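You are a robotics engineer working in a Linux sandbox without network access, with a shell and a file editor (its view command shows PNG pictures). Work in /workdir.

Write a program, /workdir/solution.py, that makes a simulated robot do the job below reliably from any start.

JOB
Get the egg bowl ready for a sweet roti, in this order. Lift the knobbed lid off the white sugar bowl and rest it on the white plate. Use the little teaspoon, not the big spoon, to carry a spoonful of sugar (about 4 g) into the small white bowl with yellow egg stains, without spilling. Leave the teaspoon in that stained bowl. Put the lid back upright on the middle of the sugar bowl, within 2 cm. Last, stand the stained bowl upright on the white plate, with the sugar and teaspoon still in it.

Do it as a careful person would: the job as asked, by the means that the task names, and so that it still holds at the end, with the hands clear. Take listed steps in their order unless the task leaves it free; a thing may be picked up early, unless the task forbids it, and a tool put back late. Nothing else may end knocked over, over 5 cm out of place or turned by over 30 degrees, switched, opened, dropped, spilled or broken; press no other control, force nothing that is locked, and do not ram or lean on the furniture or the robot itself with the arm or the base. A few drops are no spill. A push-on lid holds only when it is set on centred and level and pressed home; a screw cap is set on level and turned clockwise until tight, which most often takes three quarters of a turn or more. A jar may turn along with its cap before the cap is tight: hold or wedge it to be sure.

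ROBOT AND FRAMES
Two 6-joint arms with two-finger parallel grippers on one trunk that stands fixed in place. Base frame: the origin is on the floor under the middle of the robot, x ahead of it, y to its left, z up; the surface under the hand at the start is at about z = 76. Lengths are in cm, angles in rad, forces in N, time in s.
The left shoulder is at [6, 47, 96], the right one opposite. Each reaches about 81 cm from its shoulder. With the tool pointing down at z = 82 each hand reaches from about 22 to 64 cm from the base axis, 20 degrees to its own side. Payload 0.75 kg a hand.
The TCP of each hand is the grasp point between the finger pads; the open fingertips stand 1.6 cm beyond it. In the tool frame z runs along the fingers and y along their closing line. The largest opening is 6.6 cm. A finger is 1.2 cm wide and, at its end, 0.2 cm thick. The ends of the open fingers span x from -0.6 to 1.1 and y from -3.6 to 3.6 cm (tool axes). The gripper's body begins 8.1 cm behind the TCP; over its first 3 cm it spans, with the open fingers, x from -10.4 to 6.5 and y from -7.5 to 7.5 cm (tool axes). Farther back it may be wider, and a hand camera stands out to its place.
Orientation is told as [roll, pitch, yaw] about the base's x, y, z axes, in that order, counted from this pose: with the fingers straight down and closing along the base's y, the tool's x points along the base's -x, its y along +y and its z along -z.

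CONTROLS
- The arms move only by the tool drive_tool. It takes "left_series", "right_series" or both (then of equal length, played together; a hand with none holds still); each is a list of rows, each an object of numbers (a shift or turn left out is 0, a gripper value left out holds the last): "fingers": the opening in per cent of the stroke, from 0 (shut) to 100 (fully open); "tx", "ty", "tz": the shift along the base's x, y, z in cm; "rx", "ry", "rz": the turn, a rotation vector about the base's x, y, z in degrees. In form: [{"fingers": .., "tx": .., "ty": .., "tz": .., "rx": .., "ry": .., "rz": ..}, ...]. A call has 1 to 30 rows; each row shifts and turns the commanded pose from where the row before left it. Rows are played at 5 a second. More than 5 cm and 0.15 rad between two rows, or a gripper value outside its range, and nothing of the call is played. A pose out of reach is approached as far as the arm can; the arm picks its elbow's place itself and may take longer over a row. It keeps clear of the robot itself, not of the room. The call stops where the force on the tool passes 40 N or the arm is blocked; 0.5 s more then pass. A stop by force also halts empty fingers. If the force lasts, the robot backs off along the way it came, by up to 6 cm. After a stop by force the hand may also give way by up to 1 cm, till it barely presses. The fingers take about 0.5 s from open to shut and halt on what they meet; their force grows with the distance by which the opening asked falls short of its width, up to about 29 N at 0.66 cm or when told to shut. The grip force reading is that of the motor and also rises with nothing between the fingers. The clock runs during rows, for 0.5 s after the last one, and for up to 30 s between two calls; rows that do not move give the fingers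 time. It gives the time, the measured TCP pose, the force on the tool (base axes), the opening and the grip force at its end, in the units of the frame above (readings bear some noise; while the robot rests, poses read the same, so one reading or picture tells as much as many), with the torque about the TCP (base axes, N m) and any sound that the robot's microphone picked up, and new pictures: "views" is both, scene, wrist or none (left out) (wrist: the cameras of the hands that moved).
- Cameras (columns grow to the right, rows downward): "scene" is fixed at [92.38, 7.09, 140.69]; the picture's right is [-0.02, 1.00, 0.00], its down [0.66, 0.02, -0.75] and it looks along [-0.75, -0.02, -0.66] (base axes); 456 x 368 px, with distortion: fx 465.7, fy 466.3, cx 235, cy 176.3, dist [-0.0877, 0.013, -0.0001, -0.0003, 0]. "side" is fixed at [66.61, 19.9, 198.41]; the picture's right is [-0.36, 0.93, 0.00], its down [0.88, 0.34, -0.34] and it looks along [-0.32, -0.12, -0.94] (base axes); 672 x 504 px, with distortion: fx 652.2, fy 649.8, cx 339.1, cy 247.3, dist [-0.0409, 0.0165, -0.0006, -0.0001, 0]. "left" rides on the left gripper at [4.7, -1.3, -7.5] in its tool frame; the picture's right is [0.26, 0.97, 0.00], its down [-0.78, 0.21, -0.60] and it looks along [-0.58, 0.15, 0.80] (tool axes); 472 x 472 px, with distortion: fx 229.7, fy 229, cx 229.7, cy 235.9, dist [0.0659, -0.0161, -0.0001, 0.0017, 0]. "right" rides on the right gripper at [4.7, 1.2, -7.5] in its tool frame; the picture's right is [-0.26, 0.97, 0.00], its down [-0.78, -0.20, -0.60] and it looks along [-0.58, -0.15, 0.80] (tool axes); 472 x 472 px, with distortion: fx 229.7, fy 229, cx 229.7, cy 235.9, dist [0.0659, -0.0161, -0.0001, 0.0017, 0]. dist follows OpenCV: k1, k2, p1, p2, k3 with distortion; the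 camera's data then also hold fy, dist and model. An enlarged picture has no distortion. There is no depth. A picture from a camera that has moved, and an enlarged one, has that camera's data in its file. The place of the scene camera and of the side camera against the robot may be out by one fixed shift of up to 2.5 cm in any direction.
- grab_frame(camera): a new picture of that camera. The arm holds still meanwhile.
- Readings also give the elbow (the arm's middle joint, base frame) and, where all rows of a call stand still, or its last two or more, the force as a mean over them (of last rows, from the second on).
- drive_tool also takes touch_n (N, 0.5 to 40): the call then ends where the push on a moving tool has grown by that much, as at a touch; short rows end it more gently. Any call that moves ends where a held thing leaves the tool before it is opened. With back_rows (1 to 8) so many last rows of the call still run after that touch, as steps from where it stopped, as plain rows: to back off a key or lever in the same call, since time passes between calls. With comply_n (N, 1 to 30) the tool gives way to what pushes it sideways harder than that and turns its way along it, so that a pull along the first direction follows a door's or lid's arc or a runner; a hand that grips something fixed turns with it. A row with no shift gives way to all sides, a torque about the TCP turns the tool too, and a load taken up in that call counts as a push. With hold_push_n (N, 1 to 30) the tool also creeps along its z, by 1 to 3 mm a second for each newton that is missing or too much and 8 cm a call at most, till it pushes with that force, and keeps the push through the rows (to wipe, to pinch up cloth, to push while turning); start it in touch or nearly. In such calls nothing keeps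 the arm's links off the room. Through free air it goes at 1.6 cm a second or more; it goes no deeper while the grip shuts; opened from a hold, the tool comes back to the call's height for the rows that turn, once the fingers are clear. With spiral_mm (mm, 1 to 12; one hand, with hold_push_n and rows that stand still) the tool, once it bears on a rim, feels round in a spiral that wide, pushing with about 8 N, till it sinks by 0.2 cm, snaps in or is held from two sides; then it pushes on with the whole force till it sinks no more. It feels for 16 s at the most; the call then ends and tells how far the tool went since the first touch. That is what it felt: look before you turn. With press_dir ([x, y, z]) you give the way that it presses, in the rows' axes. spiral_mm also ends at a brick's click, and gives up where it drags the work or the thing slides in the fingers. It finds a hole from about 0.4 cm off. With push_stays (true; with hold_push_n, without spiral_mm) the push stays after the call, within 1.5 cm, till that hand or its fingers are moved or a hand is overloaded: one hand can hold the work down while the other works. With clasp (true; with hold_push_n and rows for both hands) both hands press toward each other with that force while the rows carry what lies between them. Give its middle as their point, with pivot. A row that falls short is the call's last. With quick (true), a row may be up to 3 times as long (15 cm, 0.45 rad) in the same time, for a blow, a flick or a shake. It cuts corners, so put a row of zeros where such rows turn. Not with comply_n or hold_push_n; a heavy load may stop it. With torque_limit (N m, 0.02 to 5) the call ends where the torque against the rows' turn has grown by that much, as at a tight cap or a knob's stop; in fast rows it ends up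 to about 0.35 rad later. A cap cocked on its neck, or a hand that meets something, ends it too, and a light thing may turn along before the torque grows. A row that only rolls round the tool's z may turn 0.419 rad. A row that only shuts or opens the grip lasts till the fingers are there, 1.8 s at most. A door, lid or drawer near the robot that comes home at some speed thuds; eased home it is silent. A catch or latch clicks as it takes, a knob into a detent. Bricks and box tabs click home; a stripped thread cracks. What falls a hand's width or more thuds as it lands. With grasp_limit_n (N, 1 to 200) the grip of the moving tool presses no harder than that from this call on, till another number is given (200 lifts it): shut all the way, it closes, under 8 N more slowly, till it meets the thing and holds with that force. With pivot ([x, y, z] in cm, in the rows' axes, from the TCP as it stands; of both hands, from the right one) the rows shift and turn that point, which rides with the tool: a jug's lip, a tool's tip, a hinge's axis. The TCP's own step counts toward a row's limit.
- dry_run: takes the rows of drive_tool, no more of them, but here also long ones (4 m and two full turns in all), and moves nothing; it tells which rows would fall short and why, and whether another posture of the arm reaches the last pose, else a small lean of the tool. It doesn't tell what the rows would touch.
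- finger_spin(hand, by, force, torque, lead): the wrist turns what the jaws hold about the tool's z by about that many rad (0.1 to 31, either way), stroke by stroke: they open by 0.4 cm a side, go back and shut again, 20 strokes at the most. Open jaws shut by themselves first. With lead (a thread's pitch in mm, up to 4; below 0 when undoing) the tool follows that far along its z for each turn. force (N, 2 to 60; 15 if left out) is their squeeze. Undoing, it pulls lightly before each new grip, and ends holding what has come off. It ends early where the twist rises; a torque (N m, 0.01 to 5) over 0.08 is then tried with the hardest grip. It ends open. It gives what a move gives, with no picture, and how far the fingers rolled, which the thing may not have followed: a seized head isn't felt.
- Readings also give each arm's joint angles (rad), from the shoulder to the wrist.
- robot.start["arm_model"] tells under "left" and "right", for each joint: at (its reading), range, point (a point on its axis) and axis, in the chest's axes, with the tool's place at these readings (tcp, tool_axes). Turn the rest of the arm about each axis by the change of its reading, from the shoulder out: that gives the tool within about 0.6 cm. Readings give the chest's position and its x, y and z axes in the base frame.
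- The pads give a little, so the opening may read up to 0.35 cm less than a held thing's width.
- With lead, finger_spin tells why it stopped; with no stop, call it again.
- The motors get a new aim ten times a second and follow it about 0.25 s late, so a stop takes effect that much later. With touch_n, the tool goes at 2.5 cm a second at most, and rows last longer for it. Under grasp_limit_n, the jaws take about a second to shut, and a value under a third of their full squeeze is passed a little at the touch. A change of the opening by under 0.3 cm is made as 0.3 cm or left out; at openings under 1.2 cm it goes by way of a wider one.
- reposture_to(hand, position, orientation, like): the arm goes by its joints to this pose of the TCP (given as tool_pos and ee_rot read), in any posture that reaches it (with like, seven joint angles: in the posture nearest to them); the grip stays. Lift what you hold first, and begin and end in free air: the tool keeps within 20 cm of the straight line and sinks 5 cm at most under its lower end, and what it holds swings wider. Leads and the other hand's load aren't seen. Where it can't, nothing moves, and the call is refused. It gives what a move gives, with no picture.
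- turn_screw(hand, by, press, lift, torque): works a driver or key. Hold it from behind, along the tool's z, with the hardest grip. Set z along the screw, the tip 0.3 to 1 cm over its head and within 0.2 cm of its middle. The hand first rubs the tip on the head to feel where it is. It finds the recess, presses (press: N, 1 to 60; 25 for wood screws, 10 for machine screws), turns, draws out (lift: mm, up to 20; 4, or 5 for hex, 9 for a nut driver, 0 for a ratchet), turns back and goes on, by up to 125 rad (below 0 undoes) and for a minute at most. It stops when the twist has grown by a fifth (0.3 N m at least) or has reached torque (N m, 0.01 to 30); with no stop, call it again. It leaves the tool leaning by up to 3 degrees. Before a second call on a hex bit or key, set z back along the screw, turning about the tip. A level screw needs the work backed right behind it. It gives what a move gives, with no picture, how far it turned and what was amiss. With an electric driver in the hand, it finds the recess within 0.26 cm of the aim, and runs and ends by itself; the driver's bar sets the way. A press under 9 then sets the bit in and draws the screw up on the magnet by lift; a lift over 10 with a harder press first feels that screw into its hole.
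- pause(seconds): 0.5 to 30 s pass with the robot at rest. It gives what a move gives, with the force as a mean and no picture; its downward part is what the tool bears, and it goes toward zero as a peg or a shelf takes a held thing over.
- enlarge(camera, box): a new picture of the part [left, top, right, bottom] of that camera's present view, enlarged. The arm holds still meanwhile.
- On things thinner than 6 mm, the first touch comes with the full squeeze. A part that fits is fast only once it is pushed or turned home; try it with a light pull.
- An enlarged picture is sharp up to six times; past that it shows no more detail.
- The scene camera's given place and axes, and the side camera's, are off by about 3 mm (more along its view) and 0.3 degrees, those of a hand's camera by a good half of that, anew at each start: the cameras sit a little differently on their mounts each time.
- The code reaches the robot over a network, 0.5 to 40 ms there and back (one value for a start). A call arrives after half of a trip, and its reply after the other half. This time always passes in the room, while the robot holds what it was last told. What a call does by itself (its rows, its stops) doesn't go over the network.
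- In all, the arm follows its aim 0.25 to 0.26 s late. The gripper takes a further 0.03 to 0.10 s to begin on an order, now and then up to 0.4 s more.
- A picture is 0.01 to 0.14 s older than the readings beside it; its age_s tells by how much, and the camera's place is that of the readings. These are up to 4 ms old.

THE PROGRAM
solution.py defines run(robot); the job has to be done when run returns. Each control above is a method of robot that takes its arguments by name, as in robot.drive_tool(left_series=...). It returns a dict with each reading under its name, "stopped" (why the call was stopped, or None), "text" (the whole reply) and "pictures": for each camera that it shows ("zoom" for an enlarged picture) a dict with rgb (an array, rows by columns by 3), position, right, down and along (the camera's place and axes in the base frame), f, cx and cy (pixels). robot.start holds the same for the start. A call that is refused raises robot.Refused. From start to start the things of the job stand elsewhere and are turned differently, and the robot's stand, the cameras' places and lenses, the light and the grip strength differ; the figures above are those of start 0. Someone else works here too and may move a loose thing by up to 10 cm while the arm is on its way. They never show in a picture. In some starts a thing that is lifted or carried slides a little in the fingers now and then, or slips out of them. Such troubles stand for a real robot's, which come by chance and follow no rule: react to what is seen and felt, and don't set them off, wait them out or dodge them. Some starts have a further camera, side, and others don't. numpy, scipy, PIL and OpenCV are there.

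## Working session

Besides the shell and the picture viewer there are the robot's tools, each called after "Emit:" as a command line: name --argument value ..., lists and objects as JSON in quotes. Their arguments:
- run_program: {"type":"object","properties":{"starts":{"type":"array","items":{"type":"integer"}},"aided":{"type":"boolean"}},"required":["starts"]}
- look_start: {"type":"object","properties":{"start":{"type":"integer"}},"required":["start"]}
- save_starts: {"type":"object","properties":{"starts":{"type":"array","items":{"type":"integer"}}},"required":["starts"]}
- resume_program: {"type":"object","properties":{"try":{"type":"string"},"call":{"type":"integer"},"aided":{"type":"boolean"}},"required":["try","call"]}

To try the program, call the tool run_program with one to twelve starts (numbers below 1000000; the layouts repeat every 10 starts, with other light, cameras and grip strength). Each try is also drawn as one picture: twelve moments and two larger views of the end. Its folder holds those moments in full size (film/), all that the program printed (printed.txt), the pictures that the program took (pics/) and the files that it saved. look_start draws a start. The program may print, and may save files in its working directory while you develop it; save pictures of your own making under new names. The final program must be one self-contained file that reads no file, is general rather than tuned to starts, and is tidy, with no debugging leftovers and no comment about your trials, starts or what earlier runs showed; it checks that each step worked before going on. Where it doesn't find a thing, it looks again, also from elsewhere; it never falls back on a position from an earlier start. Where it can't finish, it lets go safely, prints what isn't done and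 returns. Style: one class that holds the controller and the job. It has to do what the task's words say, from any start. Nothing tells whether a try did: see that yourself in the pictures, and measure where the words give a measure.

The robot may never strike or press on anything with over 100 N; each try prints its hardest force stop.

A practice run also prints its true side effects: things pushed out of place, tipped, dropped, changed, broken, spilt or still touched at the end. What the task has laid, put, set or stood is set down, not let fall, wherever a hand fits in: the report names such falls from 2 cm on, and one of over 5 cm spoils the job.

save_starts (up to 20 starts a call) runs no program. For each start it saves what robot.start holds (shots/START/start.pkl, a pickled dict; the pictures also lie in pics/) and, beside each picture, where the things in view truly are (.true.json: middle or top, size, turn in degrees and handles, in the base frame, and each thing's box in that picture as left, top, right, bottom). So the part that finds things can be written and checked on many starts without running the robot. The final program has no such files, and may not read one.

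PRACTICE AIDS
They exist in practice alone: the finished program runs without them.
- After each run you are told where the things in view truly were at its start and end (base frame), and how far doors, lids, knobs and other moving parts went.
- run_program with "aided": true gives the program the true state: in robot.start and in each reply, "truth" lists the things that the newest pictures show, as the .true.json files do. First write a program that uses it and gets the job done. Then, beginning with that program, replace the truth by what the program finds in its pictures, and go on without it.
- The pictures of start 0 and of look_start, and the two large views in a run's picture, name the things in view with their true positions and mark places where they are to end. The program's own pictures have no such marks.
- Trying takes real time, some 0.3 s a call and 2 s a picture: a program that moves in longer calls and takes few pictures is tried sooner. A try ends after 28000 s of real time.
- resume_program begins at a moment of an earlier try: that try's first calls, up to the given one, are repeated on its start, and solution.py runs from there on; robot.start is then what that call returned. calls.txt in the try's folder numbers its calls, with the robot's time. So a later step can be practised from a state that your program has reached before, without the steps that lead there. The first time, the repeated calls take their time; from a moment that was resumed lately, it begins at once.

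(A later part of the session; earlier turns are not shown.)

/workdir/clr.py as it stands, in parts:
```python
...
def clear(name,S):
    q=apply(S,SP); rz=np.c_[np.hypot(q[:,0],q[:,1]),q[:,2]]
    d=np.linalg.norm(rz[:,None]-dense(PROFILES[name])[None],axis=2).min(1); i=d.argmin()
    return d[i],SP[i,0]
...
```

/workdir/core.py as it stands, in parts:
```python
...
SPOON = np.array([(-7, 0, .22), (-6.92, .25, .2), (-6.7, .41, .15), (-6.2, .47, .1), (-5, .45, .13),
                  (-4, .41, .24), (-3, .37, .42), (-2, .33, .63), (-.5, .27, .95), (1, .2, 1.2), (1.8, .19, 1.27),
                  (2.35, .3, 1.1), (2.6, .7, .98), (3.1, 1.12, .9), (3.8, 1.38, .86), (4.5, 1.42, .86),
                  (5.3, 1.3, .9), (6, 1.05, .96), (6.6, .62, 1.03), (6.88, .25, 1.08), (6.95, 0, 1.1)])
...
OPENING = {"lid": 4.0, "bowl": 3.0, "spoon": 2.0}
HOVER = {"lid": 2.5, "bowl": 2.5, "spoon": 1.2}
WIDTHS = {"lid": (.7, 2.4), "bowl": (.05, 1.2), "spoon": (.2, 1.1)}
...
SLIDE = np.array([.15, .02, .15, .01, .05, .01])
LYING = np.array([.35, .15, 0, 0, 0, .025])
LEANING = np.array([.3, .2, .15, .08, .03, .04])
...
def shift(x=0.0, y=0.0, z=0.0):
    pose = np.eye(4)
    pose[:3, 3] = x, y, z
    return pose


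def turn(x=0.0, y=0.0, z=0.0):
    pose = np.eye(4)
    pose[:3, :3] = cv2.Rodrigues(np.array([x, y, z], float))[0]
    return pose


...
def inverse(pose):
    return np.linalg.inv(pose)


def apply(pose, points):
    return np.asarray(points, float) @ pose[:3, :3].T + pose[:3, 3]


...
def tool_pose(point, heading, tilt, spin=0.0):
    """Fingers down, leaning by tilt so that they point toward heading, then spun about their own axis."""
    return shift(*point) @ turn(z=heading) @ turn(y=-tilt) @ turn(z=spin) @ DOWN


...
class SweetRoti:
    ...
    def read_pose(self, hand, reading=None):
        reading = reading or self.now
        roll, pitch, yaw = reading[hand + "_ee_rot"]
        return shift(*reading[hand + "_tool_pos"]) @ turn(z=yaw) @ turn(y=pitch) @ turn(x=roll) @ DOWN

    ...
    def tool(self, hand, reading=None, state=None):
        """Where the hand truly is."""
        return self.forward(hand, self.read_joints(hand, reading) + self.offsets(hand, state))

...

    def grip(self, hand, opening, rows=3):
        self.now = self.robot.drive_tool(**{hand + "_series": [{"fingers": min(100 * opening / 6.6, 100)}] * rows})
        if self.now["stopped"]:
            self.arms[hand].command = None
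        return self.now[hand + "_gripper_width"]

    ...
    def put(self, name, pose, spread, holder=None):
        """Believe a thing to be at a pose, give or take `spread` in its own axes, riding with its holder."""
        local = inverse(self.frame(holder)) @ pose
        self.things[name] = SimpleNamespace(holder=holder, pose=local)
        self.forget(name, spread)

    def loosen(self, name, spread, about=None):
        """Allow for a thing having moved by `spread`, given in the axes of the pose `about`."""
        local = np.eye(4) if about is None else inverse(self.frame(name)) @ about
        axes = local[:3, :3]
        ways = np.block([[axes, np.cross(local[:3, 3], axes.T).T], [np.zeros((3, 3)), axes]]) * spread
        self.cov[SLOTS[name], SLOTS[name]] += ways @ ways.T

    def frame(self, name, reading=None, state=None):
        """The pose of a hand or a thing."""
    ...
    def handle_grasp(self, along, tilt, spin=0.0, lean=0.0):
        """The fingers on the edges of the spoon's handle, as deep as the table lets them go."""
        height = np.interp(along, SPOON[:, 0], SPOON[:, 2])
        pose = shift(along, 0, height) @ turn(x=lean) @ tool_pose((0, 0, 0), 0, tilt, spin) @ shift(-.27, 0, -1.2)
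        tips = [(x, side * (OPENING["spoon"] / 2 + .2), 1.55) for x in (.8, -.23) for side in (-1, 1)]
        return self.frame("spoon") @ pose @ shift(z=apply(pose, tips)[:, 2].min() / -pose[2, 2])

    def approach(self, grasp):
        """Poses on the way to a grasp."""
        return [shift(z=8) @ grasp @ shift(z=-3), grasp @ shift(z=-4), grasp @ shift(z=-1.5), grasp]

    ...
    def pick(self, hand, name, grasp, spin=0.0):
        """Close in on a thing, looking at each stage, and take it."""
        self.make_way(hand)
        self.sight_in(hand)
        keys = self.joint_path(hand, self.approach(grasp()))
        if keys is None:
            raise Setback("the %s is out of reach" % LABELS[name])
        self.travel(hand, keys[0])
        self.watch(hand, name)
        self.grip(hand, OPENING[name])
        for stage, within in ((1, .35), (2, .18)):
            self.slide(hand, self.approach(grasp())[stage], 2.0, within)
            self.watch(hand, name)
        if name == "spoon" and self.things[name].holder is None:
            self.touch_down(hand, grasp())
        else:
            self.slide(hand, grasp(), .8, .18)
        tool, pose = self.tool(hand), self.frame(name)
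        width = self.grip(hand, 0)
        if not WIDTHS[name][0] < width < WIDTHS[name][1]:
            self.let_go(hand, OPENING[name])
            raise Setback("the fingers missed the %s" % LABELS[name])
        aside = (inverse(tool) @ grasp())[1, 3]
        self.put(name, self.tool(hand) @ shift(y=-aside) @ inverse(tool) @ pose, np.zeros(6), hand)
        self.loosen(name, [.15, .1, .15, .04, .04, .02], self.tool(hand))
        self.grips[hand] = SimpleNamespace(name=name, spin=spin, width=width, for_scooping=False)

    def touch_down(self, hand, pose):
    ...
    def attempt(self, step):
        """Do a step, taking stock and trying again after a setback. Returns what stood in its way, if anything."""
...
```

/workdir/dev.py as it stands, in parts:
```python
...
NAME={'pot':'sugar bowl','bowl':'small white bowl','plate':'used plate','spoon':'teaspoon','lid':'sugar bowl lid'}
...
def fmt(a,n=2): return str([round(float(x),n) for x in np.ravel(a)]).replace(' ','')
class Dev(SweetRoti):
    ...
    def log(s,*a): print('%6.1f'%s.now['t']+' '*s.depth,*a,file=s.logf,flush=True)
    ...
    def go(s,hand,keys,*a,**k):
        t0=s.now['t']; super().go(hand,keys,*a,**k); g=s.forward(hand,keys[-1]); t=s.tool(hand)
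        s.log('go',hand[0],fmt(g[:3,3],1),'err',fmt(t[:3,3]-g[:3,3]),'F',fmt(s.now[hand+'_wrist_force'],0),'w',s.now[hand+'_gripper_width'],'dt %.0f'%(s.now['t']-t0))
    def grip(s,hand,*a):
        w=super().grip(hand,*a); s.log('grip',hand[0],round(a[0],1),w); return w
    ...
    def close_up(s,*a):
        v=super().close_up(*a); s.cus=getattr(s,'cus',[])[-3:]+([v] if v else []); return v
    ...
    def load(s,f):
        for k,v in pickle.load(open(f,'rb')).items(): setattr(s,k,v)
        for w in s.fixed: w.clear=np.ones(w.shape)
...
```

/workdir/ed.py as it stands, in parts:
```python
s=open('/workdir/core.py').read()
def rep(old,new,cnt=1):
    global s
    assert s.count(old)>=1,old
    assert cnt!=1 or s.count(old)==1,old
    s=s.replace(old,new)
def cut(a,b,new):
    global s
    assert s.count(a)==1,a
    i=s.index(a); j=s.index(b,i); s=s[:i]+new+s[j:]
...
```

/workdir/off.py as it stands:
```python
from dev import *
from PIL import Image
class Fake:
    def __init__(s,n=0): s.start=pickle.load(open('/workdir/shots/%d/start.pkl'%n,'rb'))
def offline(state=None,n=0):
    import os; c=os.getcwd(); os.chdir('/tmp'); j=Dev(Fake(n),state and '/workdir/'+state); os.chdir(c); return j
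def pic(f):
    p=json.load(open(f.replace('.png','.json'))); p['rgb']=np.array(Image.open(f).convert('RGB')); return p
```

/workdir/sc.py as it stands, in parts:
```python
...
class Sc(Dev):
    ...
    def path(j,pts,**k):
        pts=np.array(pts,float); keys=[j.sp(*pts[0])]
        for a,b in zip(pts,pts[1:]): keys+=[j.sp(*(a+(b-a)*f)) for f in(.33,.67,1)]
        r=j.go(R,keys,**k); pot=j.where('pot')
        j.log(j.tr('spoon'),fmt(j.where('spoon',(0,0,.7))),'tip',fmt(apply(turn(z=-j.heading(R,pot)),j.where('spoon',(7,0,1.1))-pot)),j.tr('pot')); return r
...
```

```bash
cd /workdir && sed -n 1360,1660p core.py; cat dev.py; cat sol_dev.py; cat ed.py; cat sumry.sh; cat k.sh; cat lg.sh
```

```text
                                                   (angle, angle - 2 * np.pi * np.sign(angle))):
                grasp = partial(self.handle_grasp, along, tilt, spin, lean)
                pose_at = self.swinging(inverse(grasp()) @ start, swing)
                keys = self.joint_path(hand, self.approach(grasp()))
                laid = self.joint_path(hand, [pose_at(goal[:3, 3], 1)])
                ease = self.ease(hand, keys and laid and keys + laid, OPENING["spoon"], ["spoon"])
                if ease > .12:
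                    options.append((ease - .2 * abs(tilt) - .02 * abs(swing), hand, grasp, spin, swing, pose_at, keys))
            for _, hand, grasp, spin, swing, pose_at, keys in sorted(options, key=lambda option: -option[0]):
                keys = self.route(hand, "spoon", pose_at, goal[:3, 3], keys[-1])
                if keys and min(self.room(hand, joints) for joints in keys) > .08:
                    return hand, grasp, spin, swing
        return None

    def plan_staging(self):
        """A place where the spoon would lie well and to which a hand can bring it, and how."""
        for goal, _ in sorted(islice(self.staging_places(), 40), key=lambda place: -place[1])[::7]:
            plan = self.plan_turn(goal)
            if plan:
                return (goal, *plan)
        raise Setback("there is no room to turn the teaspoon round")

    def turn_spoon(self):
        """Take the spoon by its middle and lay it down so that it points away from the right shoulder."""
        goal, hand, grasp, spin, swing = self.plan_staging()
        self.pick(hand, "spoon", grasp, spin)
        self.convey(hand, self.swinging(self.in_hand(hand), swing), goal[:3, 3])
        self.observe(self.picture(hand))
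        self.lay_flat(hand, goal[:3, 3])

    def lay_flat(self, hand, spot):
        """Lower the held spoon to a spot of the table under it, and let go."""
        pose_at = self.swinging(self.in_hand(hand), 0)
        self.slide(hand, pose_at(spot + [0, 0, .8], 0), 1.0, .2)
        self.slide(hand, pose_at(spot - [0, 0, .1], 0), .5, free=False)
        pose = upright(self.frame("spoon"))
        pose[2, 3] = TABLE
        self.release(hand, pose, 2 * LYING, None)

    def take_spoon(self):
        for _ in range(3):
            self.locate("spoon")
            grasp = self.plan_scoop_grasp()[0]
            if grasp:
                self.pick("right", "spoon", grasp)
                self.grips["right"].for_scooping = True
                self.slide("right", shift(z=4) @ self.tool("right"))
                self.check_grip("right")
                return
            self.turn_spoon()
        raise Setback("the teaspoon does not lie well")

    def follow_scoop(self, path, speed, within=2.0, free=True):
        poses = self.scoop_poses(self.in_hand("right"), between(np.array(path) / [1, 1, 8], .5) * [1, 1, 8])
        self.go("right", self.keys("right", poses), speed, within, free)
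        self.check_grip("right")

    def look_at_spoon(self, vessel):
        """Make sure of the held spoon and of a vessel under it."""
        before = self.foot(vessel)
        self.observe(self.picture("right"))
        views = list(self.close_ups(self.where("spoon", (4, 0, -2))))
        seen = [self.observe(view) for view in views]
        if not any("spoon" in names for names in seen) and not self.confirm(
                "spoon", chain(views, self.views_of([self.where("spoon", (4, 0, 0))]))):
            raise Setback("the teaspoon is not seen in the fingers")
        if not any(vessel in names for names in seen):
            self.locate(vessel)
        if np.linalg.norm(self.foot(vessel) - before) > 1:
            raise Setback("the %s is not where it was" % LABELS[vessel])

    def graininess(self):
        """How speckled the front of the spoon's hollow looks, against its brightness, to each camera that sees it."""
        along, across = np.meshgrid(np.arange(-1.6, 1.6, .04), np.arange(-1.4, 1.4, .04))
        points = self.where("spoon", np.dstack([5.3 + along, across, np.ones_like(along)]))
        front, values = np.hypot(along, across / .8) < 1, []
        for view in self.close_ups(points.mean((0, 1)), 6):
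            if self.unscreened(view, points[front]).all():
                grey = cv2.GaussianBlur(sample(view.image.mean(2), self.pixels(view, points)), (0, 0), .8)
                speckle = np.sqrt(np.abs(cv2.cornerMinEigenVal(grey, 9)))
                values.append(np.percentile(speckle[front], 35) / (np.median(grey[front]) + 30))
        return values

    def scoop(self):
        self.locate("pot")
        self.travel("right", self.keys("right", self.scoop_poses(self.in_hand("right"), [(0, 14, 20)]))[0])
        self.watch("right", "pot")
        self.follow_scoop([SCOOP_HOVER], 2.0, .3)
        self.look_at_spoon("pot")
        path = self.scoop_path(self.in_hand("right"))[0]
        if path is None:
            raise Setback("the sugar bowl is out of reach")
        self.follow_scoop([SCOOP_HOVER, *path[:2]], 1.5, .2)
        self.follow_scoop([*path[1:], *SCOOP_OUT], 1.2, free=False)
        self.sugar = "spoon"
        self.look_at_spoon("pot")

    def tipped(self, pitch, roll, back, height):
        """The outward pose that holds the spoon so pitched and rolled, in degrees, over the egg bowl's middle.

        What lies over the middle, at that height, is the point so far back from the spoon's tip.
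        """
        held = self.in_hand("right")
        up = held[:3, :3] @ (turn(y=np.radians(pitch)) @ turn(x=np.radians(roll)))[2, :3]
        return self.aim("right", apply(held, SPOON_TIP - [back, 0, 0]), self.where("bowl") + [0, 0, height],
                        np.arccos(-up[2]), np.arctan2(-up[1], -up[0]))

    def laying(self, roll):
        return [self.tipped(44, roll, 1, height) for height in (3, 2)]

    def plan_pour(self):
        """Joint angles that tip the spoon out over the bowl's middle, and the roll at which to lay it in the bowl."""
        best = None
        for side, lead, roll in product((-1, 1), (2, 1.3, .8), (30, 45, 60, 75)):
            tipping = [self.tipped(40 * part, 78 * side * part ** lead, 2.3, 4.5 + 4.5 * (1 - part) ** 1.6)
                       for part in np.linspace(.1, 1, 10)]
            laying = self.laying(side * roll)
            keys = self.joint_path("right", tipping + laying, self.joints("right"))
            ease = self.ease("right", keys and keys[2::3], 1, ["bowl"])
            if ease > 0:
                ease += .1 * self.room_left_by(laying[-1] @ self.in_hand("right")) - .002 * roll + .02 * lead
                if best is None or ease > best[0]:
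                    best = ease, keys[:10], side * roll
        if best is None:
            raise Setback("the egg bowl is out of reach")
        return best[1:]

    def room_left_by(self, pose):
        """How far the spoon's handle, so posed, would be from the left hand's ways to the pot and to the bowl."""
        shoulder, end = self.arms["left"].shoulder[:2], apply(pose, (-7, 0, 0))[:2]
        ways = np.vstack([self.where(name)[:2] + np.arange(first, 20)[:, None] * unit(shoulder - self.where(name)[:2])
                          for name, first in (("pot", 8), ("bowl", 4))])
        return min(np.linalg.norm(ways - end, axis=1).min(), 10) / 4

    def pour(self):
        """Carry the spoon level to the egg bowl, tip it out there, and lay it in."""
        self.locate("bowl")
        tip = self.where("spoon", SPOON_TIP)
        start, held = np.r_[tip[:2], TABLE + 9], self.in_hand("right")
        if tip[2] < start[2] - 1:
            self.slide("right", shift(*start - tip) @ self.tool("right"))
            self.slide("right", self.level("right", held, 0, SPOON_TIP, start))
        goal = self.where("bowl") + apply(turn(z=self.heading("right", self.where("bowl"))), (2.3, 0, 9))
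        poses = [self.level("right", held, 0, SPOON_TIP, point, -.05) for point in between([start, goal], 1.5)]
        self.go("right", self.keys("right", poses), 1.3)
        self.check_grip("right")
        self.look_at_spoon("bowl")
        keys, roll = self.plan_pour()
        self.sugar = "bowl"
        self.go("right", keys, 1.8)
        self.check_grip("right")
        self.lay_spoon(roll)

    def lay_spoon(self, roll):
        self.look_at_spoon("bowl")
        above, down = self.keys("right", self.laying(roll))
        self.go("right", [above], 2, .2)
        self.go("right", [down], .6, free=False)
        heading = bearing(self.frame("spoon")[:, 0])
        self.release("right", spoon_pose(self.where("bowl"), heading, *LEANS["bowl"]), 2.5 * LEANING, "bowl")

    def add_sugar(self):
        """Bring a spoonful of sugar into the egg bowl and leave the spoon there."""
        for _ in range(3):
            if "right" not in self.grips:
                self.locate("spoon")
                if self.sugar != "pot" and self.things["spoon"].holder == "bowl":
                    return
                if self.sugar == "spoon":
                    self.sugar = "pot"
                self.take_spoon()
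            if self.sugar == "pot":
                self.scoop()
            self.pour()
            self.observe(self.picture("right"))
        raise Setback("the teaspoon does not stay in the egg bowl")

    # ------------------------------------------------------------------ the job

    def survey(self):
        for hand in HANDS:
            self.park(hand)
        for name in ("bowl", "pot", "plate", "spoon"):
            self.locate(name)

    def look_round(self):
        for view in islice(self.close_ups(WORK_MIDDLE, 30), 1):
            self.review(view)

    def put_aside(self, hand):
        """Set a held thing down on the nearest free spot of the table."""
        name = self.grips[hand].name
        here, facing = np.r_[self.foot(name)[:2], TABLE], turn(z=bearing(self.frame(name)[:, 0]))
        pose_at = self.swinging(self.in_hand(hand), 0) if name == "spoon" else partial(self.carrying, hand)
        for spot in sorted([here, *self.free_spots(name, 1)], key=lambda spot: np.linalg.norm(spot - here)):
            pose = shift(*spot) @ facing @ shift(z=-FOOT[name])
            if (self.inland(spot) > -.5 and self.load_gap(name, [pose, shift(z=3) @ pose]) > .7
                    and self.route(hand, name, pose_at, spot, self.joints(hand))):
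                if name != "spoon":
                    return self.set_down(hand, spot)
                self.convey(hand, pose_at, spot)
                return self.lay_flat(hand, spot)
        raise Setback("there is no room for the %s" % LABELS[name])

    def note_fall(self, name):
        """Suppose a thing that has slipped out to lie, more or less upright, on what was under it."""
        pose, holder = upright(self.frame(name)), None
        for support, radius in (("plate", 7.5), ("pot", 2.5)):
            if name != "spoon" and np.linalg.norm((self.foot(name) - self.where(support))[:2]) < radius:
                holder = support
        pose[2, 3] = TABLE + SEAT[holder] - FOOT[name]
        self.put(name, pose, [.8, .8, .3, .08, .08, .1] if holder else [.8, .8, .01, 0, 0, .1], holder)

    def regroup(self):
        """Take stock after a setback: note what has slipped out and look for it, and get the free hands clear."""
        self.now = self.robot.pause(seconds=1)
        lost = [self.grips.pop(hand).name for hand in list(self.grips) if not self.holds(hand)]
        for name in lost:
            self.note_fall(name)
        for hand in HANDS:
            if hand not in self.grips:
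                if self.tool(hand)[2, 3] < TABLE + 13:
                    self.let_go(hand, max(self.now[hand + "_gripper_width"], 2))
                self.grip(hand, 6.6, 1)
                self.park(hand)
            elif self.grips[hand].name == "spoon" and not self.grips[hand].for_scooping:
                self.put_aside(hand)
        for name in lost:
            self.locate(name)

    def attempt(self, step):
        """Do a step, taking stock and trying again after a setback. Returns what stood in its way, if anything."""
        trouble = None
        for _ in range(6):
            try:
                if trouble:
                    self.regroup()
                if self.things:
                    self.look_round()
                return step()
            except (Setback, self.robot.Refused) as setback:
                trouble = str(setback) or "a call was refused"
                print("Setback: %s." % trouble)
        return trouble

    def lower_and_open(self, hand):
        """Bring what a hand holds straight down until it touches, and let go."""
        drop = max(self.foot(self.grips[hand].name)[2] - TABLE, .5)
        self.arms[hand].command = None
        self.now = self.robot.drive_tool(touch_n=8, **{hand + "_series": [{"tz": -drop / 30}] * 30})
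        self.let_go(hand, self.grips.pop(hand).width + 1.3)

    def clear_hands(self):
        for hand in HANDS:
            for way in (self.put_aside, self.lower_and_open):
                with suppress(Setback, self.robot.Refused):
                    if hand in self.grips:
                        way(hand)
            with suppress(Setback, self.robot.Refused):
                self.park(hand)

    def check_result(self):
        for hand in HANDS:
            self.park(hand)
        for name in self.things:
            self.locate(name)
        self.move("lid", "pot")
        self.move("bowl", "plate")
        if self.things["spoon"].holder != "bowl":
            raise Setback("the teaspoon is not in the egg bowl")

    def run(self):
        steps = [("find the things", self.survey),
                 ("rest the lid on the plate", partial(self.move, "lid", "plate")),
                 ("carry a spoonful of sugar into the egg bowl and leave the teaspoon there", self.add_sugar),
                 ("put the lid back on the sugar bowl", partial(self.move, "lid", "pot")),
                 ("stand the egg bowl on the plate", partial(self.move, "bowl", "plate")),
                 ("make sure that everything is in its place", self.check_result)]
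        for index, (_, step) in enumerate(steps):
            trouble = self.attempt(step)
            if trouble:
                print("Stopped because %s. Not done: %s." % (trouble, "; ".join(text for text, _ in steps[index:])))
                break
        else:
            print("Done.")
        self.clear_hands()


def run(robot):
    SweetRoti(robot).run()
import sys; sys.path.insert(0,'/workdir')
import core, pickle, time, json, traceback
from core import *
NAME={'pot':'sugar bowl','bowl':'small white bowl','plate':'used plate','spoon':'teaspoon','lid':'sugar bowl lid'}
MID={'pot':3.25,'bowl':3.05,'plate':1,'spoon':.7,'lid':7.6}
def overlay(job,view,names=None,scale=1):
    names=names or list(job.things); im=cv2.resize(view.image[...,::-1].astype(np.uint8),None,fx=scale,fy=scale,interpolation=cv2.INTER_CUBIC)
    if not names: return im
    line=job.outline(view,names,job.mean)
    if len(line.pixels):
        gap,worth,sight=job.find_edges(view,line,2)
        for u,g,w,s in zip(line.pixels,gap,worth,sight):
            if np.abs(u).max()<3000: cv2.circle(im,tuple(np.round(((u+.5)*scale-.5)*16).astype(int)),13,(255,0,0) if not s else (0,160,0) if w>.5 and abs(g)<1.2 else (0,0,255),-1,cv2.LINE_AA,4)
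    return im
def fmt(a,n=2): return str([round(float(x),n) for x in np.ravel(a)]).replace(' ','')
class Dev(SweetRoti):
    depth=0; calls=0
    def __init__(s,robot,state=None):
        core.print=lambda *a:s.log("PRINT",*a); s.logf=open("log.txt","w"); s.npic=0; s.truth={}; s.lastfit=None
        if state:
            base=pickle.load(open('/workdir/shots/0/start.pkl','rb'))
            robot.start=dict(robot.start); robot.start.setdefault('arm_model',base['arm_model']); robot.start['pictures']={}
        super().__init__(robot); s.note_truth(robot.start)
        if state: s.load(state)
    def log(s,*a): print('%6.1f'%s.now['t']+' '*s.depth,*a,file=s.logf,flush=True)
    def note_truth(s,o):
        for t in o.get('truth') or []: s.truth[t['name']]=t
    def errs(s):
        o=''
        for t in s.now.get('truth') or []:
            for n in s.things:
                if NAME[n]==t['name']: o+=' %s%s%s'%(n,fmt(s.where(n,(0,0,MID[n]))-t['centre'],1),'t%d/%d'%(round(np.degrees(np.arccos(min(1,s.frame(n)[2,2])))),t['tilt']) if t['tilt'] or s.frame(n)[2,2]<.9995 else '')
        return o
    def save(s,view,tag,names=None):
        s.npic+=1; cv2.imwrite('o%03d_%s.jpg'%(s.npic,tag),overlay(s,view,names,1.3 if view.camera in HANDS else 1))
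    def view(s,camera,picture):
        v=super().view(camera,picture); v.truth=getattr(s,'lasttruth',None); return v
    def fit(s,view,names):
        f=s.lastfit=super().fit(view,names); s.fits=getattr(s,'fits',[])+[f]; return f
    def observe(s,view):
        s.fits=[]; r=super().observe(view); s.save(view,view.camera); f=s.fits[0] if s.fits else None
        s.log('obs',s.npic,view.camera,' '.join('%s%s %.2f/%d'%('' if n in r else '-',n,f.match[n],f.points[n]) for n in f.match if f.points[n]>0) if f else '','st %.1f'%f.strain if f else '','|'+s.errs())
        return r
    def find(s,view,name,anywhere=False):
        s.fits=[]; r=super().find(view,name,anywhere); s.save(view,'find_'+name)
        s.log('FIND',s.npic,view.camera,name,r,' '.join('%.2f/%.1f'%(f.match[name],f.sight[name]) for f in s.fits if f),fmt(s.foot(name),1) if r else '',s.things[name].holder if r else '')
        return r
    def is_teaspoon(s,view,place,score,match):
        r=super().is_teaspoon(view,place,score,match); s.log('  teaspoon',r,'%.2f+%.2f'%(score,match),fmt(place[:3,3],1)); return r
    def go(s,hand,keys,*a,**k):
        t0=s.now['t']; super().go(hand,keys,*a,**k); g=s.forward(hand,keys[-1]); t=s.tool(hand)
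        s.log('go',hand[0],fmt(g[:3,3],1),'err',fmt(t[:3,3]-g[:3,3]),'F',fmt(s.now[hand+'_wrist_force'],0),'w',s.now[hand+'_gripper_width'],'dt %.0f'%(s.now['t']-t0))
    def grip(s,hand,*a):
        w=super().grip(hand,*a); s.log('grip',hand[0],round(a[0],1),w); return w
    def look_at_spoon(s,vessel):
        r=super().look_at_spoon(vessel)
        s.cus=[]; g=s.graininess(); s.log('GRAIN',vessel,s.sugar,fmt(g,3),[v.camera for v in s.cus]); s.nl=getattr(s,'nl',0)+1
        pickle.dump([(vessel+'/'+s.sugar,v.camera,inverse(s.eye(v))@s.frame('spoon'),v.focal,v.centre,v.image.astype(np.uint8)) for v in s.cus],open('load%d.pkl'%s.nl,'wb'))
        return r
    def close_up(s,*a):
        v=super().close_up(*a); s.cus=getattr(s,'cus',[])[-3:]+([v] if v else []); return v
    def discover(s,view,name,anywhere=False):
        r=super().discover(view,name,anywhere)
        return r
    KEEP=('just_seen','arms','things','mean','cov','grips','table_points','sugar')
    def dump(s,tag):
        d={k:getattr(s,k) for k in s.KEEP}
        d['fixed']=[SimpleNamespace(**{k:v for k,v in vars(w).items() if k in('camera','placed','focal','centre','dist')},shape=w.clear.shape) for w in s.fixed]
        pickle.dump(d,open('state_%s.pkl'%tag,'wb')); s.log('DUMP',tag)
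    def load(s,f):
        for k,v in pickle.load(open(f,'rb')).items(): setattr(s,k,v)
        for w in s.fixed: w.clear=np.ones(w.shape)
def traced(name,dump=False):
    def f(s,*a,**k):
        s.log('>',name,*[fmt(x,1) if isinstance(x,np.ndarray) else fmt([y for y in x.args if not isinstance(y,str)]) if isinstance(x,partial) else x for x in a])
        if dump: s.nd=getattr(s,'nd',0)+1; s.dump('%02d%s'%(s.nd,name))
        s.depth+=1
        try: return getattr(SweetRoti,name)(s,*a,**k)
        except Setback as e:
            if not getattr(e,'told',0): e.told=1; s.log('SETBACK',name,e)
            raise
        finally: s.depth-=1
    setattr(Dev,name,f)
for n in('pick','set_down','take_spoon','turn_spoon','lay_spoon','sight_in','regroup','put_aside','lower_and_open','check_result'):
    if hasattr(SweetRoti,n): traced(n)
for n in('move','add_sugar','scoop','pour'): traced(n,True)
import sys; sys.path.insert(0,'/workdir')
from dev import *
def run(robot):
    Dev(robot).run()
s=open('/workdir/core.py').read()
def rep(old,new,cnt=1):
    global s
    assert s.count(old)>=1,old
    assert cnt!=1 or s.count(old)==1,old
    s=s.replace(old,new)
def cut(a,b,new):
    global s
    assert s.count(a)==1,a
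    i=s.index(a); j=s.index(b,i); s=s[:i]+new+s[j:]
def save(): open('/workdir/core.py','w').write(s)
#!/bin/bash
# sumry.sh RUN : setbacks, late finds, grain values
for d in /workdir/runs/$1*; do echo "== $(basename $d) $(tail -1 $d/log.txt | cut -c1-7) $(grep -h GRAIN $d/log.txt | sed -E 's/.*GRAIN \w+ (\w)\w* (\[[^]]*\]).*/\1\2/; s/0\././g' | tr '\n' ' ')"; grep -h -E "SETBACK|FIND|PRINT Stop" $d/log.txt | awk '$1>16 || /SETBACK/' | sed -E 's/ +/ /g; s/([ -])0\./\1./g' | cut -c1-${W:-130} | head -${N:-6}; done
#!/bin/bash
# k.sh RUN t0 t1 thing [skip]
W=400 /workdir/lg.sh $1 $2 $3 "${5:-DUMP}" | sed -E "s/\| .*($4\[[^]]*\][t0-9/]*).*/| \1/; s/\| .*\].*\].*//; s/ dt [0-9]+//" | cut -c1-${C:-135}
#!/bin/bash
# lg.sh run_glob [from_time] [to_time] [grep -v pattern]: compact log
f=$(ls -d /workdir/runs/$1* | tail -1)/log.txt
awk -v a=${2:-0} -v b=${3:-9999} '$1>=a && $1<=b' $f | grep -v -E "${4:-DUMP}" | sed -E 's/ +/ /g; s/-0\.0([],])/0\1/g; s/0\.0([],])/0\1/g; s/([-,[ ])0\./\1./g' | cut -c1-${W:-170}
```

```bash
cd /workdir && cp core.py core_v5.py && for d in runs/02[068]_*; do echo -n "$(basename $d): "; awk '/> take_spoon/{f=1} /> scoop/{f=0} f' $d/log.txt | grep -E "obs|grip . 0|> turn|> pick" | sed -E 's/.*spoon\[[^]]*\](t[0-9/]*)?.*/\1./; s/.*grip (.) 0 (.*)/G\1\2/; s/.*> turn.*/TURN/; s/.*> pick.*/P/; s/.*obs.*//' | tr '\n' ' ' | sed -E 's/ +/ /g; s/t0\///g'; awk '/> scoop/{f=1} /GRAIN/{if(f)exit} f' $d/log.txt | grep obs | sed -E 's/.*spoon\[[^]]*\](t[0-9/]*)?.*/\1/; s/.*obs.*//' | tr '\n' ' ' | sed 's/^/ S: /'; echo; done | cut -c1-200
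```

```text
020_start33: . TURN P . . . . . Gr0.48 t1/18. 18. P 18. 18. 18. 18. 18. Gr0.63  S: t2/18 t20/26 t35/38 t34/38 t33/38 t3/20 t3/20 t9/20 t5/20 t3/21 t6/21 t2/21 t81/68 t81/68 t81/68 t41/42 t41/42 t41/42
020_start34: . TURN P . . . Gr0.52 t3/4. . P . . . . . Gr0.68  S: t1/1 t20/21 t35/35 t35/35 t36/35 t3/3 t3/3 t5/3 t5/3 t3/1 t3/1 t2/1 t81/81 t80/81 t80/81 t40/42 t41/42 t41/42 t41/42 t41/42 t41/42 t41
020_start36: . P . . . . . . Gr0.65  S: t2/1 t20/23 t35/38 t37/38 t36/38 t3/2 t3/2 t2/2 t2/2 t2/2 t2/2 t2/2 t80/79 t80/79 t81/79 t38/39 t39/39 t39/39 t39/39 t39/39 t39/39 t39/39 t39/39 t38/38 t38/38 t
020_start38: . TURN P . . . . Gr0.53 t2/1. . P . . . . . Gr0.66  S: t5/0 t20/16 t35/36 t37/36 t37/36 t3/2 t1/2 t1/2 t2/2 t2/3 t2/3 t2/3 t81/79 t80/79 t81/79 t38/37 t38/37 t38/37 t38/37 t38/37 t39/37 t
020_start39: . TURN P . . . . Gr0.53 t12/0. . P . . . . . Gr0.69  S: t1/2 t20/21 t35/36 t36/36 t36/36 t3/4 t3/4 t4/4 t4/4 t3/3 t2/3 t1/3 t80/78 t81/78 t80/78 t42/34 t42/34 t42/34 t41/34 t41/34 t41/34 
020_start41: . P . . . . . . Gr0.67  S: t1/3 t20/22 t35/37 t35/37 t36/37 t3/4 t2/4 t2/4 t3/4 t3/4 t2/4 t1/4 t81/78 t80/78 t81/78 t41/42 t41/42 t42/42 t42/42 t42/42 t41/42 t41/42 t41/42 t41/42 t41/42 t
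026_start42: . P . . . . . . Gr0.66  S: t0/2 t21/22 t35/36 t36/36 t35/36 t2/2 t1/2 t1/2 t1/2 t3/3 t3/3 t3/3 t81/79 t81/79 t81/79 t37/41 t40/41 t41/41 t42/41 t42/41 t42/41 t42/41 t42/41 t42/41 t42/41 t
026_start43: . TURN P . . . . Gr0.52 t2/4. 5. P 5. 5. 5. 5. 5. Gr0.68  S: t0/5 t21/22 t35/36 t38/36 t38/36 t3/7 t5/7 t5/7 t6/7 t3/5 t2/5 t1/5 t81/77 t80/77 t80/77 t38/40 t40/40 t40/40 t40/40 t39/40 t3
026_start44: . P . . . . . . TURN P . 18. 5. 5. 5. TURN P 5. 5. 5. Gr0.51 
026_start45: . P . . . . . . Gr0.65  S: t1/1 t20/21 t35/36 t36/36 t36/36 t3/2 t4/2 t4/2 t4/2 t3/1 t1/1 t1/1 t81/81 t80/81 t81/81 t35/35 t34/35 t34/35 t34/35 t34/35 t34/35 t34/35 t34/35 t34/35 t35/35 t
026_start46: . P . . . . . . Gr0.66  S: t2/0 t20/23 t35/37 t34/37 t37/37 t2/3 t4/3 t8/3 t8/3 t3/3 t3/3 t1/3 t81/83 t81/83 t82/83 t40/42 t40/42 t40/42 t40/42 t40/42 t41/42 t41/42 t41/42 t40/42 t40/42 t
026_start47: . TURN P . . . . Gr0.55 t1/5. 5. P 5. 5. 5. 5. 5. Gr0.66  S: t0/4 t20/22 t35/36 t36/36 t36/36 t2/6 t4/6 t3/6 t4/6 t3/6 t3/6 t2/6 t81/77 t82/77 t80/77 t35/40 t43/40 t43/40 t42/40 t42/40 t4
026_start48: . P . . . . . . . P . . . . . Gr0.66  S:  t21/23 t35/37 t36/37 t36/37 t2/1 t3/1 t3/1 t4/1 t3/1 t2/1 t2/1 t81/82 t84/82 t84/82 t32/35 t36/35 t35/35 t36/35 t36/35 t35/35 t35/35 t35/35 t35/3
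026_start49: . TURN P . . . . Gr0.46 t1/6. 5. P 5. 5. 5. 5. 5. Gr0.64  S: t1/4 t20/21 t35/36 t36/36 t35/36 t3/5 t2/5 t11/5 t8/5 t3/7 t0/7 t2/7 t81/84 t87/84 t86/84 t36/36 t36/36 t36/36 t38/36 t38/36 t
026_start50: . P . . . . . . Gr0.67  S:  t20/20 t35/34 t33/34 t35/34 t3/4 t4/4 t3/4 t4/4 t3/3 t3/3 t4/3 t81/80 t81/80 t82/80 t40/44 t41/44 t41/44 t42/44 t42/44 t42/44 t42/44 t42/44 t42/44 t42/44 t42/4
026_start51: . P . . . . . . Gr0.64  S: t1/1 t20/21 t35/37 t36/37 t36/37 t2/2 t3/2 t3/2 t6/2 t3/1 t0/1 t0/1 t81/81 t82/81 t83/81 t35/35 t34/35 t35/35 t35/35 t35/35 t34/35 t34/35 t34/35 t34/35 t34/35 t
026_start52: . P . . . . . . Gr0.66  S: t1/3 t21/21 t35/35 t35/35 t34/35 t2/3 t2/3 t2/3 t3/3 t3/3 t6/3 t6/3 t81/82 t83/82 t84/82 t35/35 t35/35 t34/35 t34/35 t34/35 t34/35 t34/35 t34/35 t34/35 t34/35 t
026_start55: . P . . . . . . . Gr0.66  S: t1/2 t20/22 t35/37 t36/37 t36/37 t3/3 t3/3 t5/3 t4/3 t2/1 t2/1 t2/1 t81/79 t82/79 t81/79 t39/35 t39/35 t38/35 t39/35 t39/35 t39/35 t39/35 t39/35 t39/35 t39/35
028_start43: . TURN P . . . Gl0.52 1. . P . . . . . . Gr0.7  S: t2/0 t20/18 t35/33 t34/33 t34/33 
028_start44: . . TURN P . . . Gr0.51 t3/4. . . P . . . . . . . Gr0.66  S: t1/1 t1/1 t21/21 t35/35 t35/35 t43/35 
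028_start49: . TURN P . . . . Gr0.46 t1/6. 5. P 5. 5. 5. 5. 5. Gr0.67 13. 13. 13. 13. P 13. 13. 13. 13. 13. Gr0.55  S: t1/14 t20/26 t35/40 t37/40 t37/40 
028_start54: . TURN P . . . Gr0.53 t2/2. . P . . . . . P . . . . . Gr0.68  S: t1/1 t21/20 t35/35 t36/35 t36/35 
028_start57: . TURN P . . . . Gr0.49 t1/8. 5. P 5. 5. 5. 5. 5. Gr0.66  S: t1/1 t21/21 t35/35 t36/35 t34/35 
028_start58: . P . . . . . . Gr0.67  S:  t20/21 t35/36 t35/36 t34/36 
028_start63: . TURN P . . . . Gr0.49 t2/7. . P . . . . . Gr0.68  S: t1/1 t20/22 t35/37 t35/37 t36/37 
028_start64: . . TURN P . 1. 18. Gr0.5 t1/19. 18. P 18. 18. 18. 18. 18. Gr0.63  S: t1/18 t21/28 t35/40 t35/40 t34/40 
```

```bash
cd /workdir && ls runs/028_start63 runs/028_start63/film | head -70 | tr '\n' ' '; python3 - <<'E'
import json
t=json.load(open('/workdir/shots/0/pics/000_scene.true.json')) if False else None
import glob
f=glob.glob('/workdir/shots/0/**/*.true.json',recursive=True)[0]
d=json.load(open(f))
for x in (d if isinstance(d,list) else d.get('things',d)):
    if 'tea' in str(x) : print(x)
E
```

```text
runs/028_start63: calls.txt film film.png load1.pkl load2.pkl load3.pkl load4.pkl log.txt o001_scene.jpg o002_find_bowl.jpg o003_scene.jpg o004_find_pot.jpg o005_scene.jpg o006_find_plate.jpg o007_scene.jpg o008_find_spoon.jpg o009_side.jpg o010_scene.jpg o011_scene.jpg o012_scene.jpg o013_left.jpg o014_left.jpg o015_left.jpg o016_left.jpg o017_left.jpg o018_left.jpg o019_left.jpg o020_scene.jpg o021_scene.jpg o022_scene.jpg o023_scene.jpg o024_scene.jpg o025_right.jpg o026_right.jpg o027_right.jpg o028_right.jpg o029_right.jpg o030_scene.jpg o031_right.jpg o032_right.jpg o033_scene.jpg o034_right.jpg o035_scene.jpg o036_scene.jpg o037_right.jpg o038_right.jpg o039_scene.jpg o040_side.jpg o041_right.jpg o042_scene.jpg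 o043_side.jpg o044_scene.jpg o045_right.jpg o046_scene.jpg o047_side.jpg o048_right.jpg o049_scene.jpg o050_side.jpg o051_right.jpg o052_scene.jpg o053_find_spoon.jpg o054_side.jpg o055_scene.jpg o056_scene.jpg o057_scene.jpg o058_left.jpg o059_left.jpg o060_left.jpg o061_left.jpg {'name': 'teaspoon', 'centre': [35.0, 0.5, 76.7], 'size': [14.0, 2.9, 1.4], 'yaw': 59.0, 'tilt': 0, 'foot_top_z': [76.0, 77.4], 'handles': [[34.0, -1.2, 76.7]], 'box': [281, 253, 327, 309]}
```

```bash
cd /workdir && ./k.sh 028_start64 60 175 spoon "DUMP|go " | cut -c1-110; ls runs/028_start64/*.pkl; cat rs.py | head -20; sed -n 60,64p runs/028_start64/calls.txt | cut -c1-150
```

```text
 72.2 obs 36 right pot .86/93 spoon .64/125 st 1.5 | spoon[-.5,0,0]
 73.9 grip r 2.0 2.06
 75.6 obs 37 right pot .90/25 spoon .29/112 st 1.4 | spoon[-.6,0,0]t0/1
 78.5 obs 38 right -pot .86/11 spoon .42/109 st 2.1 | spoon[-.7,.1,0]t0/18
 89.0 grip r 0 .5
 97.7 obs 39 right -plate .97/1 spoon .52/43 st .7 | spoon[-.6,.1,-.1]t1/19
 101.9 grip r 1.8 1.81
 106.1 grip r 6.6 6.57
 106.1 obs 40 scene bowl .95/122 pot .92/23 plate .98/19 spoon .61/140 st .5 | spoon[-.5,.2,0]t0/18
 106.1 > pick right spoon [-2.8,.73]
 106.1 > sight_in right
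 109.4 obs 41 right bowl .78/120 lid .52/103 plate .89/37 spoon .57/120 st 2.0 | spoon[-.2,.4,0]t0/18
 111.1 grip r 2.0 1.99
 114.4 obs 42 right bowl .69/26 -lid .65/13 -pot .77/5 plate .52/22 st .6 | spoon[-.2,.4,0]t0/18
 114.4 obs 43 scene bowl .94/122 pot .91/116 plate .98/20 spoon .59/140 st .7 | spoon[-.3,.3,0]t0/18
 116.4 obs 44 right -bowl .96/12 -plate .97/5 st .6 | spoon[-.3,.3,0]t0/18
 116.4 obs 45 scene bowl .94/122 pot .90/91 plate .98/20 spoon .51/108 st .4 | spoon[-.4,.3,0]t0/18
 127.1 grip r 0 .63
 129.7 > scoop
 129.7 obs 46 scene bowl .95/122 pot .93/109 spoon .59/95 st .7 | spoon[-.4,.3,0]t1/18
 137.8 obs 47 right lid .46/23 pot .61/109 plate .94/19 st .8 | spoon[-.5,0,0]t21/28
 141.2 obs 48 right pot .66/32 st .6 | spoon[-.4,.1,-.1]t35/40
 141.2 obs 49 scene bowl .93/54 pot .85/165 spoon .56/98 st .6 | spoon[-.4,.1,0]t35/40
 141.2 obs 50 side bowl .86/55 pot .81/206 spoon .41/49 st 1.4 | spoon[-.4,.3,.1]t34/40
 141.2 GRAIN pot pot [.019,.01] ['scene', 'side']
 161.4 obs 51 right -bowl .45/14 pot .69/50 -plate .34/17 st .9 | spoon[-.5,.1,-.1]t2/20
 161.4 obs 52 scene bowl .89/78 pot .86/165 spoon .61/106 st .7 | spoon[-.5,.1,0]t2/20
 161.4 obs 53 side bowl .89/75 pot .83/208 -spoon .39/94 st 1.1 | spoon[-.5,0,0]t2/20
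 161.4 GRAIN pot spoon [.105,.127] ['scene', 'side']
 161.4 > pour
 161.4 obs 54 scene bowl .94/122 pot .86/165 plate .98/16 spoon .51/64 st .6 | spoon[-.5,0,0]t2/20
 168.4 SETBACK pour the teaspoon slipped out
 168.4 PRINT Setback: the teaspoon slipped out.
 168.4 > regroup
 170.7 grip l 6.6 6.59
 172.1 grip r 2 2.04
runs/028_start64/load1.pkl
runs/028_start64/load2.pkl
runs/028_start64/state_01move.pkl
runs/028_start64/state_02add_sugar.pkl
runs/028_start64/state_03scoop.pkl
runs/028_start64/state_04pour.pkl
runs/028_start64/state_05add_sugar.pkl
runs/028_start64/state_06move.pkl
runs/028_start64/state_07move.pkl
runs/028_start64/state_08move.pkl
runs/028_start64/state_09move.pkl
from off import *
j=offline('runs/011_start6/state_spoon.pkl'); S=j.frame('spoon')
# reading of the right hand at the dump: rebuild from logged tool pose
import re
out=[]
for cam,f in(('scene','098'),('side','100')):
    v=j.view(cam,pic(f'runs/011_start6/pics/{f}_zoom.png'))
    S=shift(39.57,-17.79,87.9)@turn(z=np.radians(41))@turn(y=np.radians(36.17))@shift(z=-.7)
    e=apply(inverse(S),j.eye(v)[:3,3]); print(e/np.linalg.norm(e))
    k=85; u=np.arange(-7.6,7.7,1/k)
    if cam=='scene':
        w=np.arange(2.4,-1.0,-1/k); G=np.stack(np.broadcast_arrays(u[None],0,w[:,None]),-1)
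    else:
        w=np.arange(1.8,-1.8,-1/k); G=np.stack(np.broadcast_arrays(u[None],w[:,None],np.interp(u,SPOON[:,0],SPOON[:,2])[None]),-1)
    im=np.ascontiguousarray(sample(v.image,j.pixels(v,apply(S,G)))[...,::-1]).astype(np.uint8)
    for a in range(-7,8):
        for b in np.arange(-2,3,.5): cv2.circle(im,(int((a+7.6)*k),int((w[0]-b)*k)),2 if b%1==0 else 1,(0,255,255),-1)
    P,_=spoon_outline()
    for p in P:
        q=p+(p-e)/(p-e)[1]*-p[1] if cam=='scene' else p
60 86.7 s drive_tool
61 87.6 s drive_tool
62 89.0 s drive_tool
63 93.4 s drive_tool
64 97.7 s drive_tool
```

```bash
cd /workdir
python3 - <<'E'
from ed import *
rep("LYING = np.array([.35, .15, 0, 0, 0, .025])","LYING = np.array([.35, .15, 0, .05, 0, .025])")
cut('''        """The fingers on the edges of the spoon's handle, as deep''','''    def approach(self, grasp):''','''        """The fingers on the edges of the spoon's handle, rolled partly with it, as deep as the table lets them go."""
        spoon = self.frame("spoon")
        roll = np.arctan2(spoon[2, 1], spoon[2, 2])
        pose = (turn(x=roll) @ shift(along, 0, np.interp(along, SPOON[:, 0], SPOON[:, 2])) @ turn(x=lean - .4 * roll)
                @ tool_pose((0, 0, 0), 0, tilt, spin) @ shift(-.27, 0, -1.2))
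        tips = [(x, side * (OPENING["spoon"] / 2 + .2), 1.55) for x in (.8, -.23) for side in (-1, 1)]
        return spoon @ turn(x=-roll) @ pose @ shift(z=apply(pose, tips)[:, 2].min() / -pose[2, 2])

''')
rep('''        self.loosen(name, [.15, .1, .15, .04, .04, .02], self.tool(hand))
''','''        self.loosen(name, [.15, .1, .15, .04, .04, .02], self.tool(hand))
        self.loosen(name, [0, 0, 0, .1 * (name == "spoon"), 0, 0])
''')
rep('''    def grip(self, hand, opening, rows=3):
        self.now = self.robot.drive_tool(**{hand + "_series": [{"fingers": min(100 * opening / 6.6, 100)}] * rows})
''','''    def grip(self, hand, opening, rows=3, force=200):
        series = [{"fingers": min(100 * opening / 6.6, 100)}] * rows
        self.now = self.robot.drive_tool(grasp_limit_n=force, **{hand + "_series": series})
''')
rep("        width = self.grip(hand, 0)\n","        width = self.grip(hand, 0, 5, SQUEEZE[name])\n")
rep('HOVER = {"lid"','SQUEEZE = {"lid": 200, "bowl": 13, "spoon": 200}\nHOVER = {"lid"')
save()
d=open('dev.py').read()
d=d.replace("""        return o
    def save""","""        for n in s.things:
            if n=='spoon' and s.frame(n)[2,2]>.5: o+=' r%d'%round(np.degrees(np.arctan2(*s.frame(n)[2,1:3])))
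        for t in s.now.get('truth') or []:
            for h,g in s.grips.items():
                if NAME[g.name]==t['name']: o+=' IN'+fmt(apply(inverse(s.read_pose(h)),t['centre']),1)
        return o
    def save""")
open('dev.py','w').write(d)
E
grep -n "106.1\|10[0-9]\.[0-9] s" runs/028_start64/calls.txt | head; cat > solution.py <<'E'
import sys; sys.path.insert(0,'/workdir')
from dev import *
def run(robot):
    j=Dev(robot,'/workdir/runs/028_start64/state_03scoop.pkl')
    import pickle
    j.grips.clear()
    for a in j.arms.values(): a.command=None
    v=j.close_up(j.fixed[0],np.array([34,-18,76.]),17)
    t=[t for t in robot.grab_frame(camera='scene')['truth'] if t['name']=='teaspoon'][0]
    j.put('spoon',shift(t['centre'][0]-.4,t['centre'][1]+.2,76)@turn(z=np.radians(t['yaw'])),2*LYING)
    j.log(t)
    j.attempt(j.add_sugar)
E
```

```text
67:67 100.5 s drive_tool
68:68 101.9 s drive_tool
69:69 103.6 s drive_tool
70:70 105.2 s drive_tool
71:71 106.1 s drive_tool
72:72 106.2 s enlarge
73:73 109.4 s drive_tool
74:74 109.4 s grab_frame
106:106 161.9 s enlarge
```

Emit:
resume_program --try "028_start64" --call 71 --aided true

```text
start 64: the program ran to its end; ended at 193 s after 63 calls; force stops 0; side effects: none; picture: runs/033_start64/film.png
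truly, at the start (base frame, cm): sugar bowl lid middle [43.0, -20.0, 83.6], turned 90.0 degrees; used plate middle [35.1, 12.2, 77.0], turned -92.0 degrees; teaspoon middle [34.7, -15.9, 76.7], turned -94.0 degrees; sugar bowl middle [43.0, -20.0, 79.2], turned 90.0 degrees; small white bowl middle [49.0, -6.9, 79.1], turned 90.0 degrees; eggshell chip middle [52.0, 1.6, 76.2], turned 90.0 degrees; steel spoon middle [55.4, -13.8, 76.7], turned 27.0 degrees
truly, at the end (base frame, cm): sugar bowl lid middle [35.1, 12.4, 78.4], turned 118.0 degrees; used plate middle [35.1, 12.2, 77.0], turned -92.0 degrees; teaspoon middle [50.7, -10.7, 81.1], turned 111.0 degrees; sugar bowl middle [43.0, -20.0, 79.2], turned 90.0 degrees; small white bowl middle [49.0, -6.9, 79.1], turned 90.0 degrees; steel spoon middle [55.4, -13.8, 76.7], turned 27.0 degrees; eggshell chip middle [52.0, 1.6, 76.2], turned 90.0 degrees; dough ball middle [39.5, 44.2, 78.1]; square steel pan middle [66.0, 2.4, 81.0], turned 56.0 degrees; big-blistered roti middle [62.3, -38.2, 80.4]; dough ball middle [39.2, 52.6, 78.1]; fried dough scrap middle [76.6, -23.1, 79.8], turned 90.0 degrees; dough ball middle [47.9, 44.5, 78.1]; dough tray middle [43.5, 53.0, 76.9], turned 92.0 degrees; dough ball middle [38.9, 61.2, 78.1]; dough ball middle [47.6, 53.0, 78.1]
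truly, parts that move: gas knob turns from 0 (shut) to 150 (open) degrees: 0 at the start, 0 to 0 on the way, 0 at the end
```

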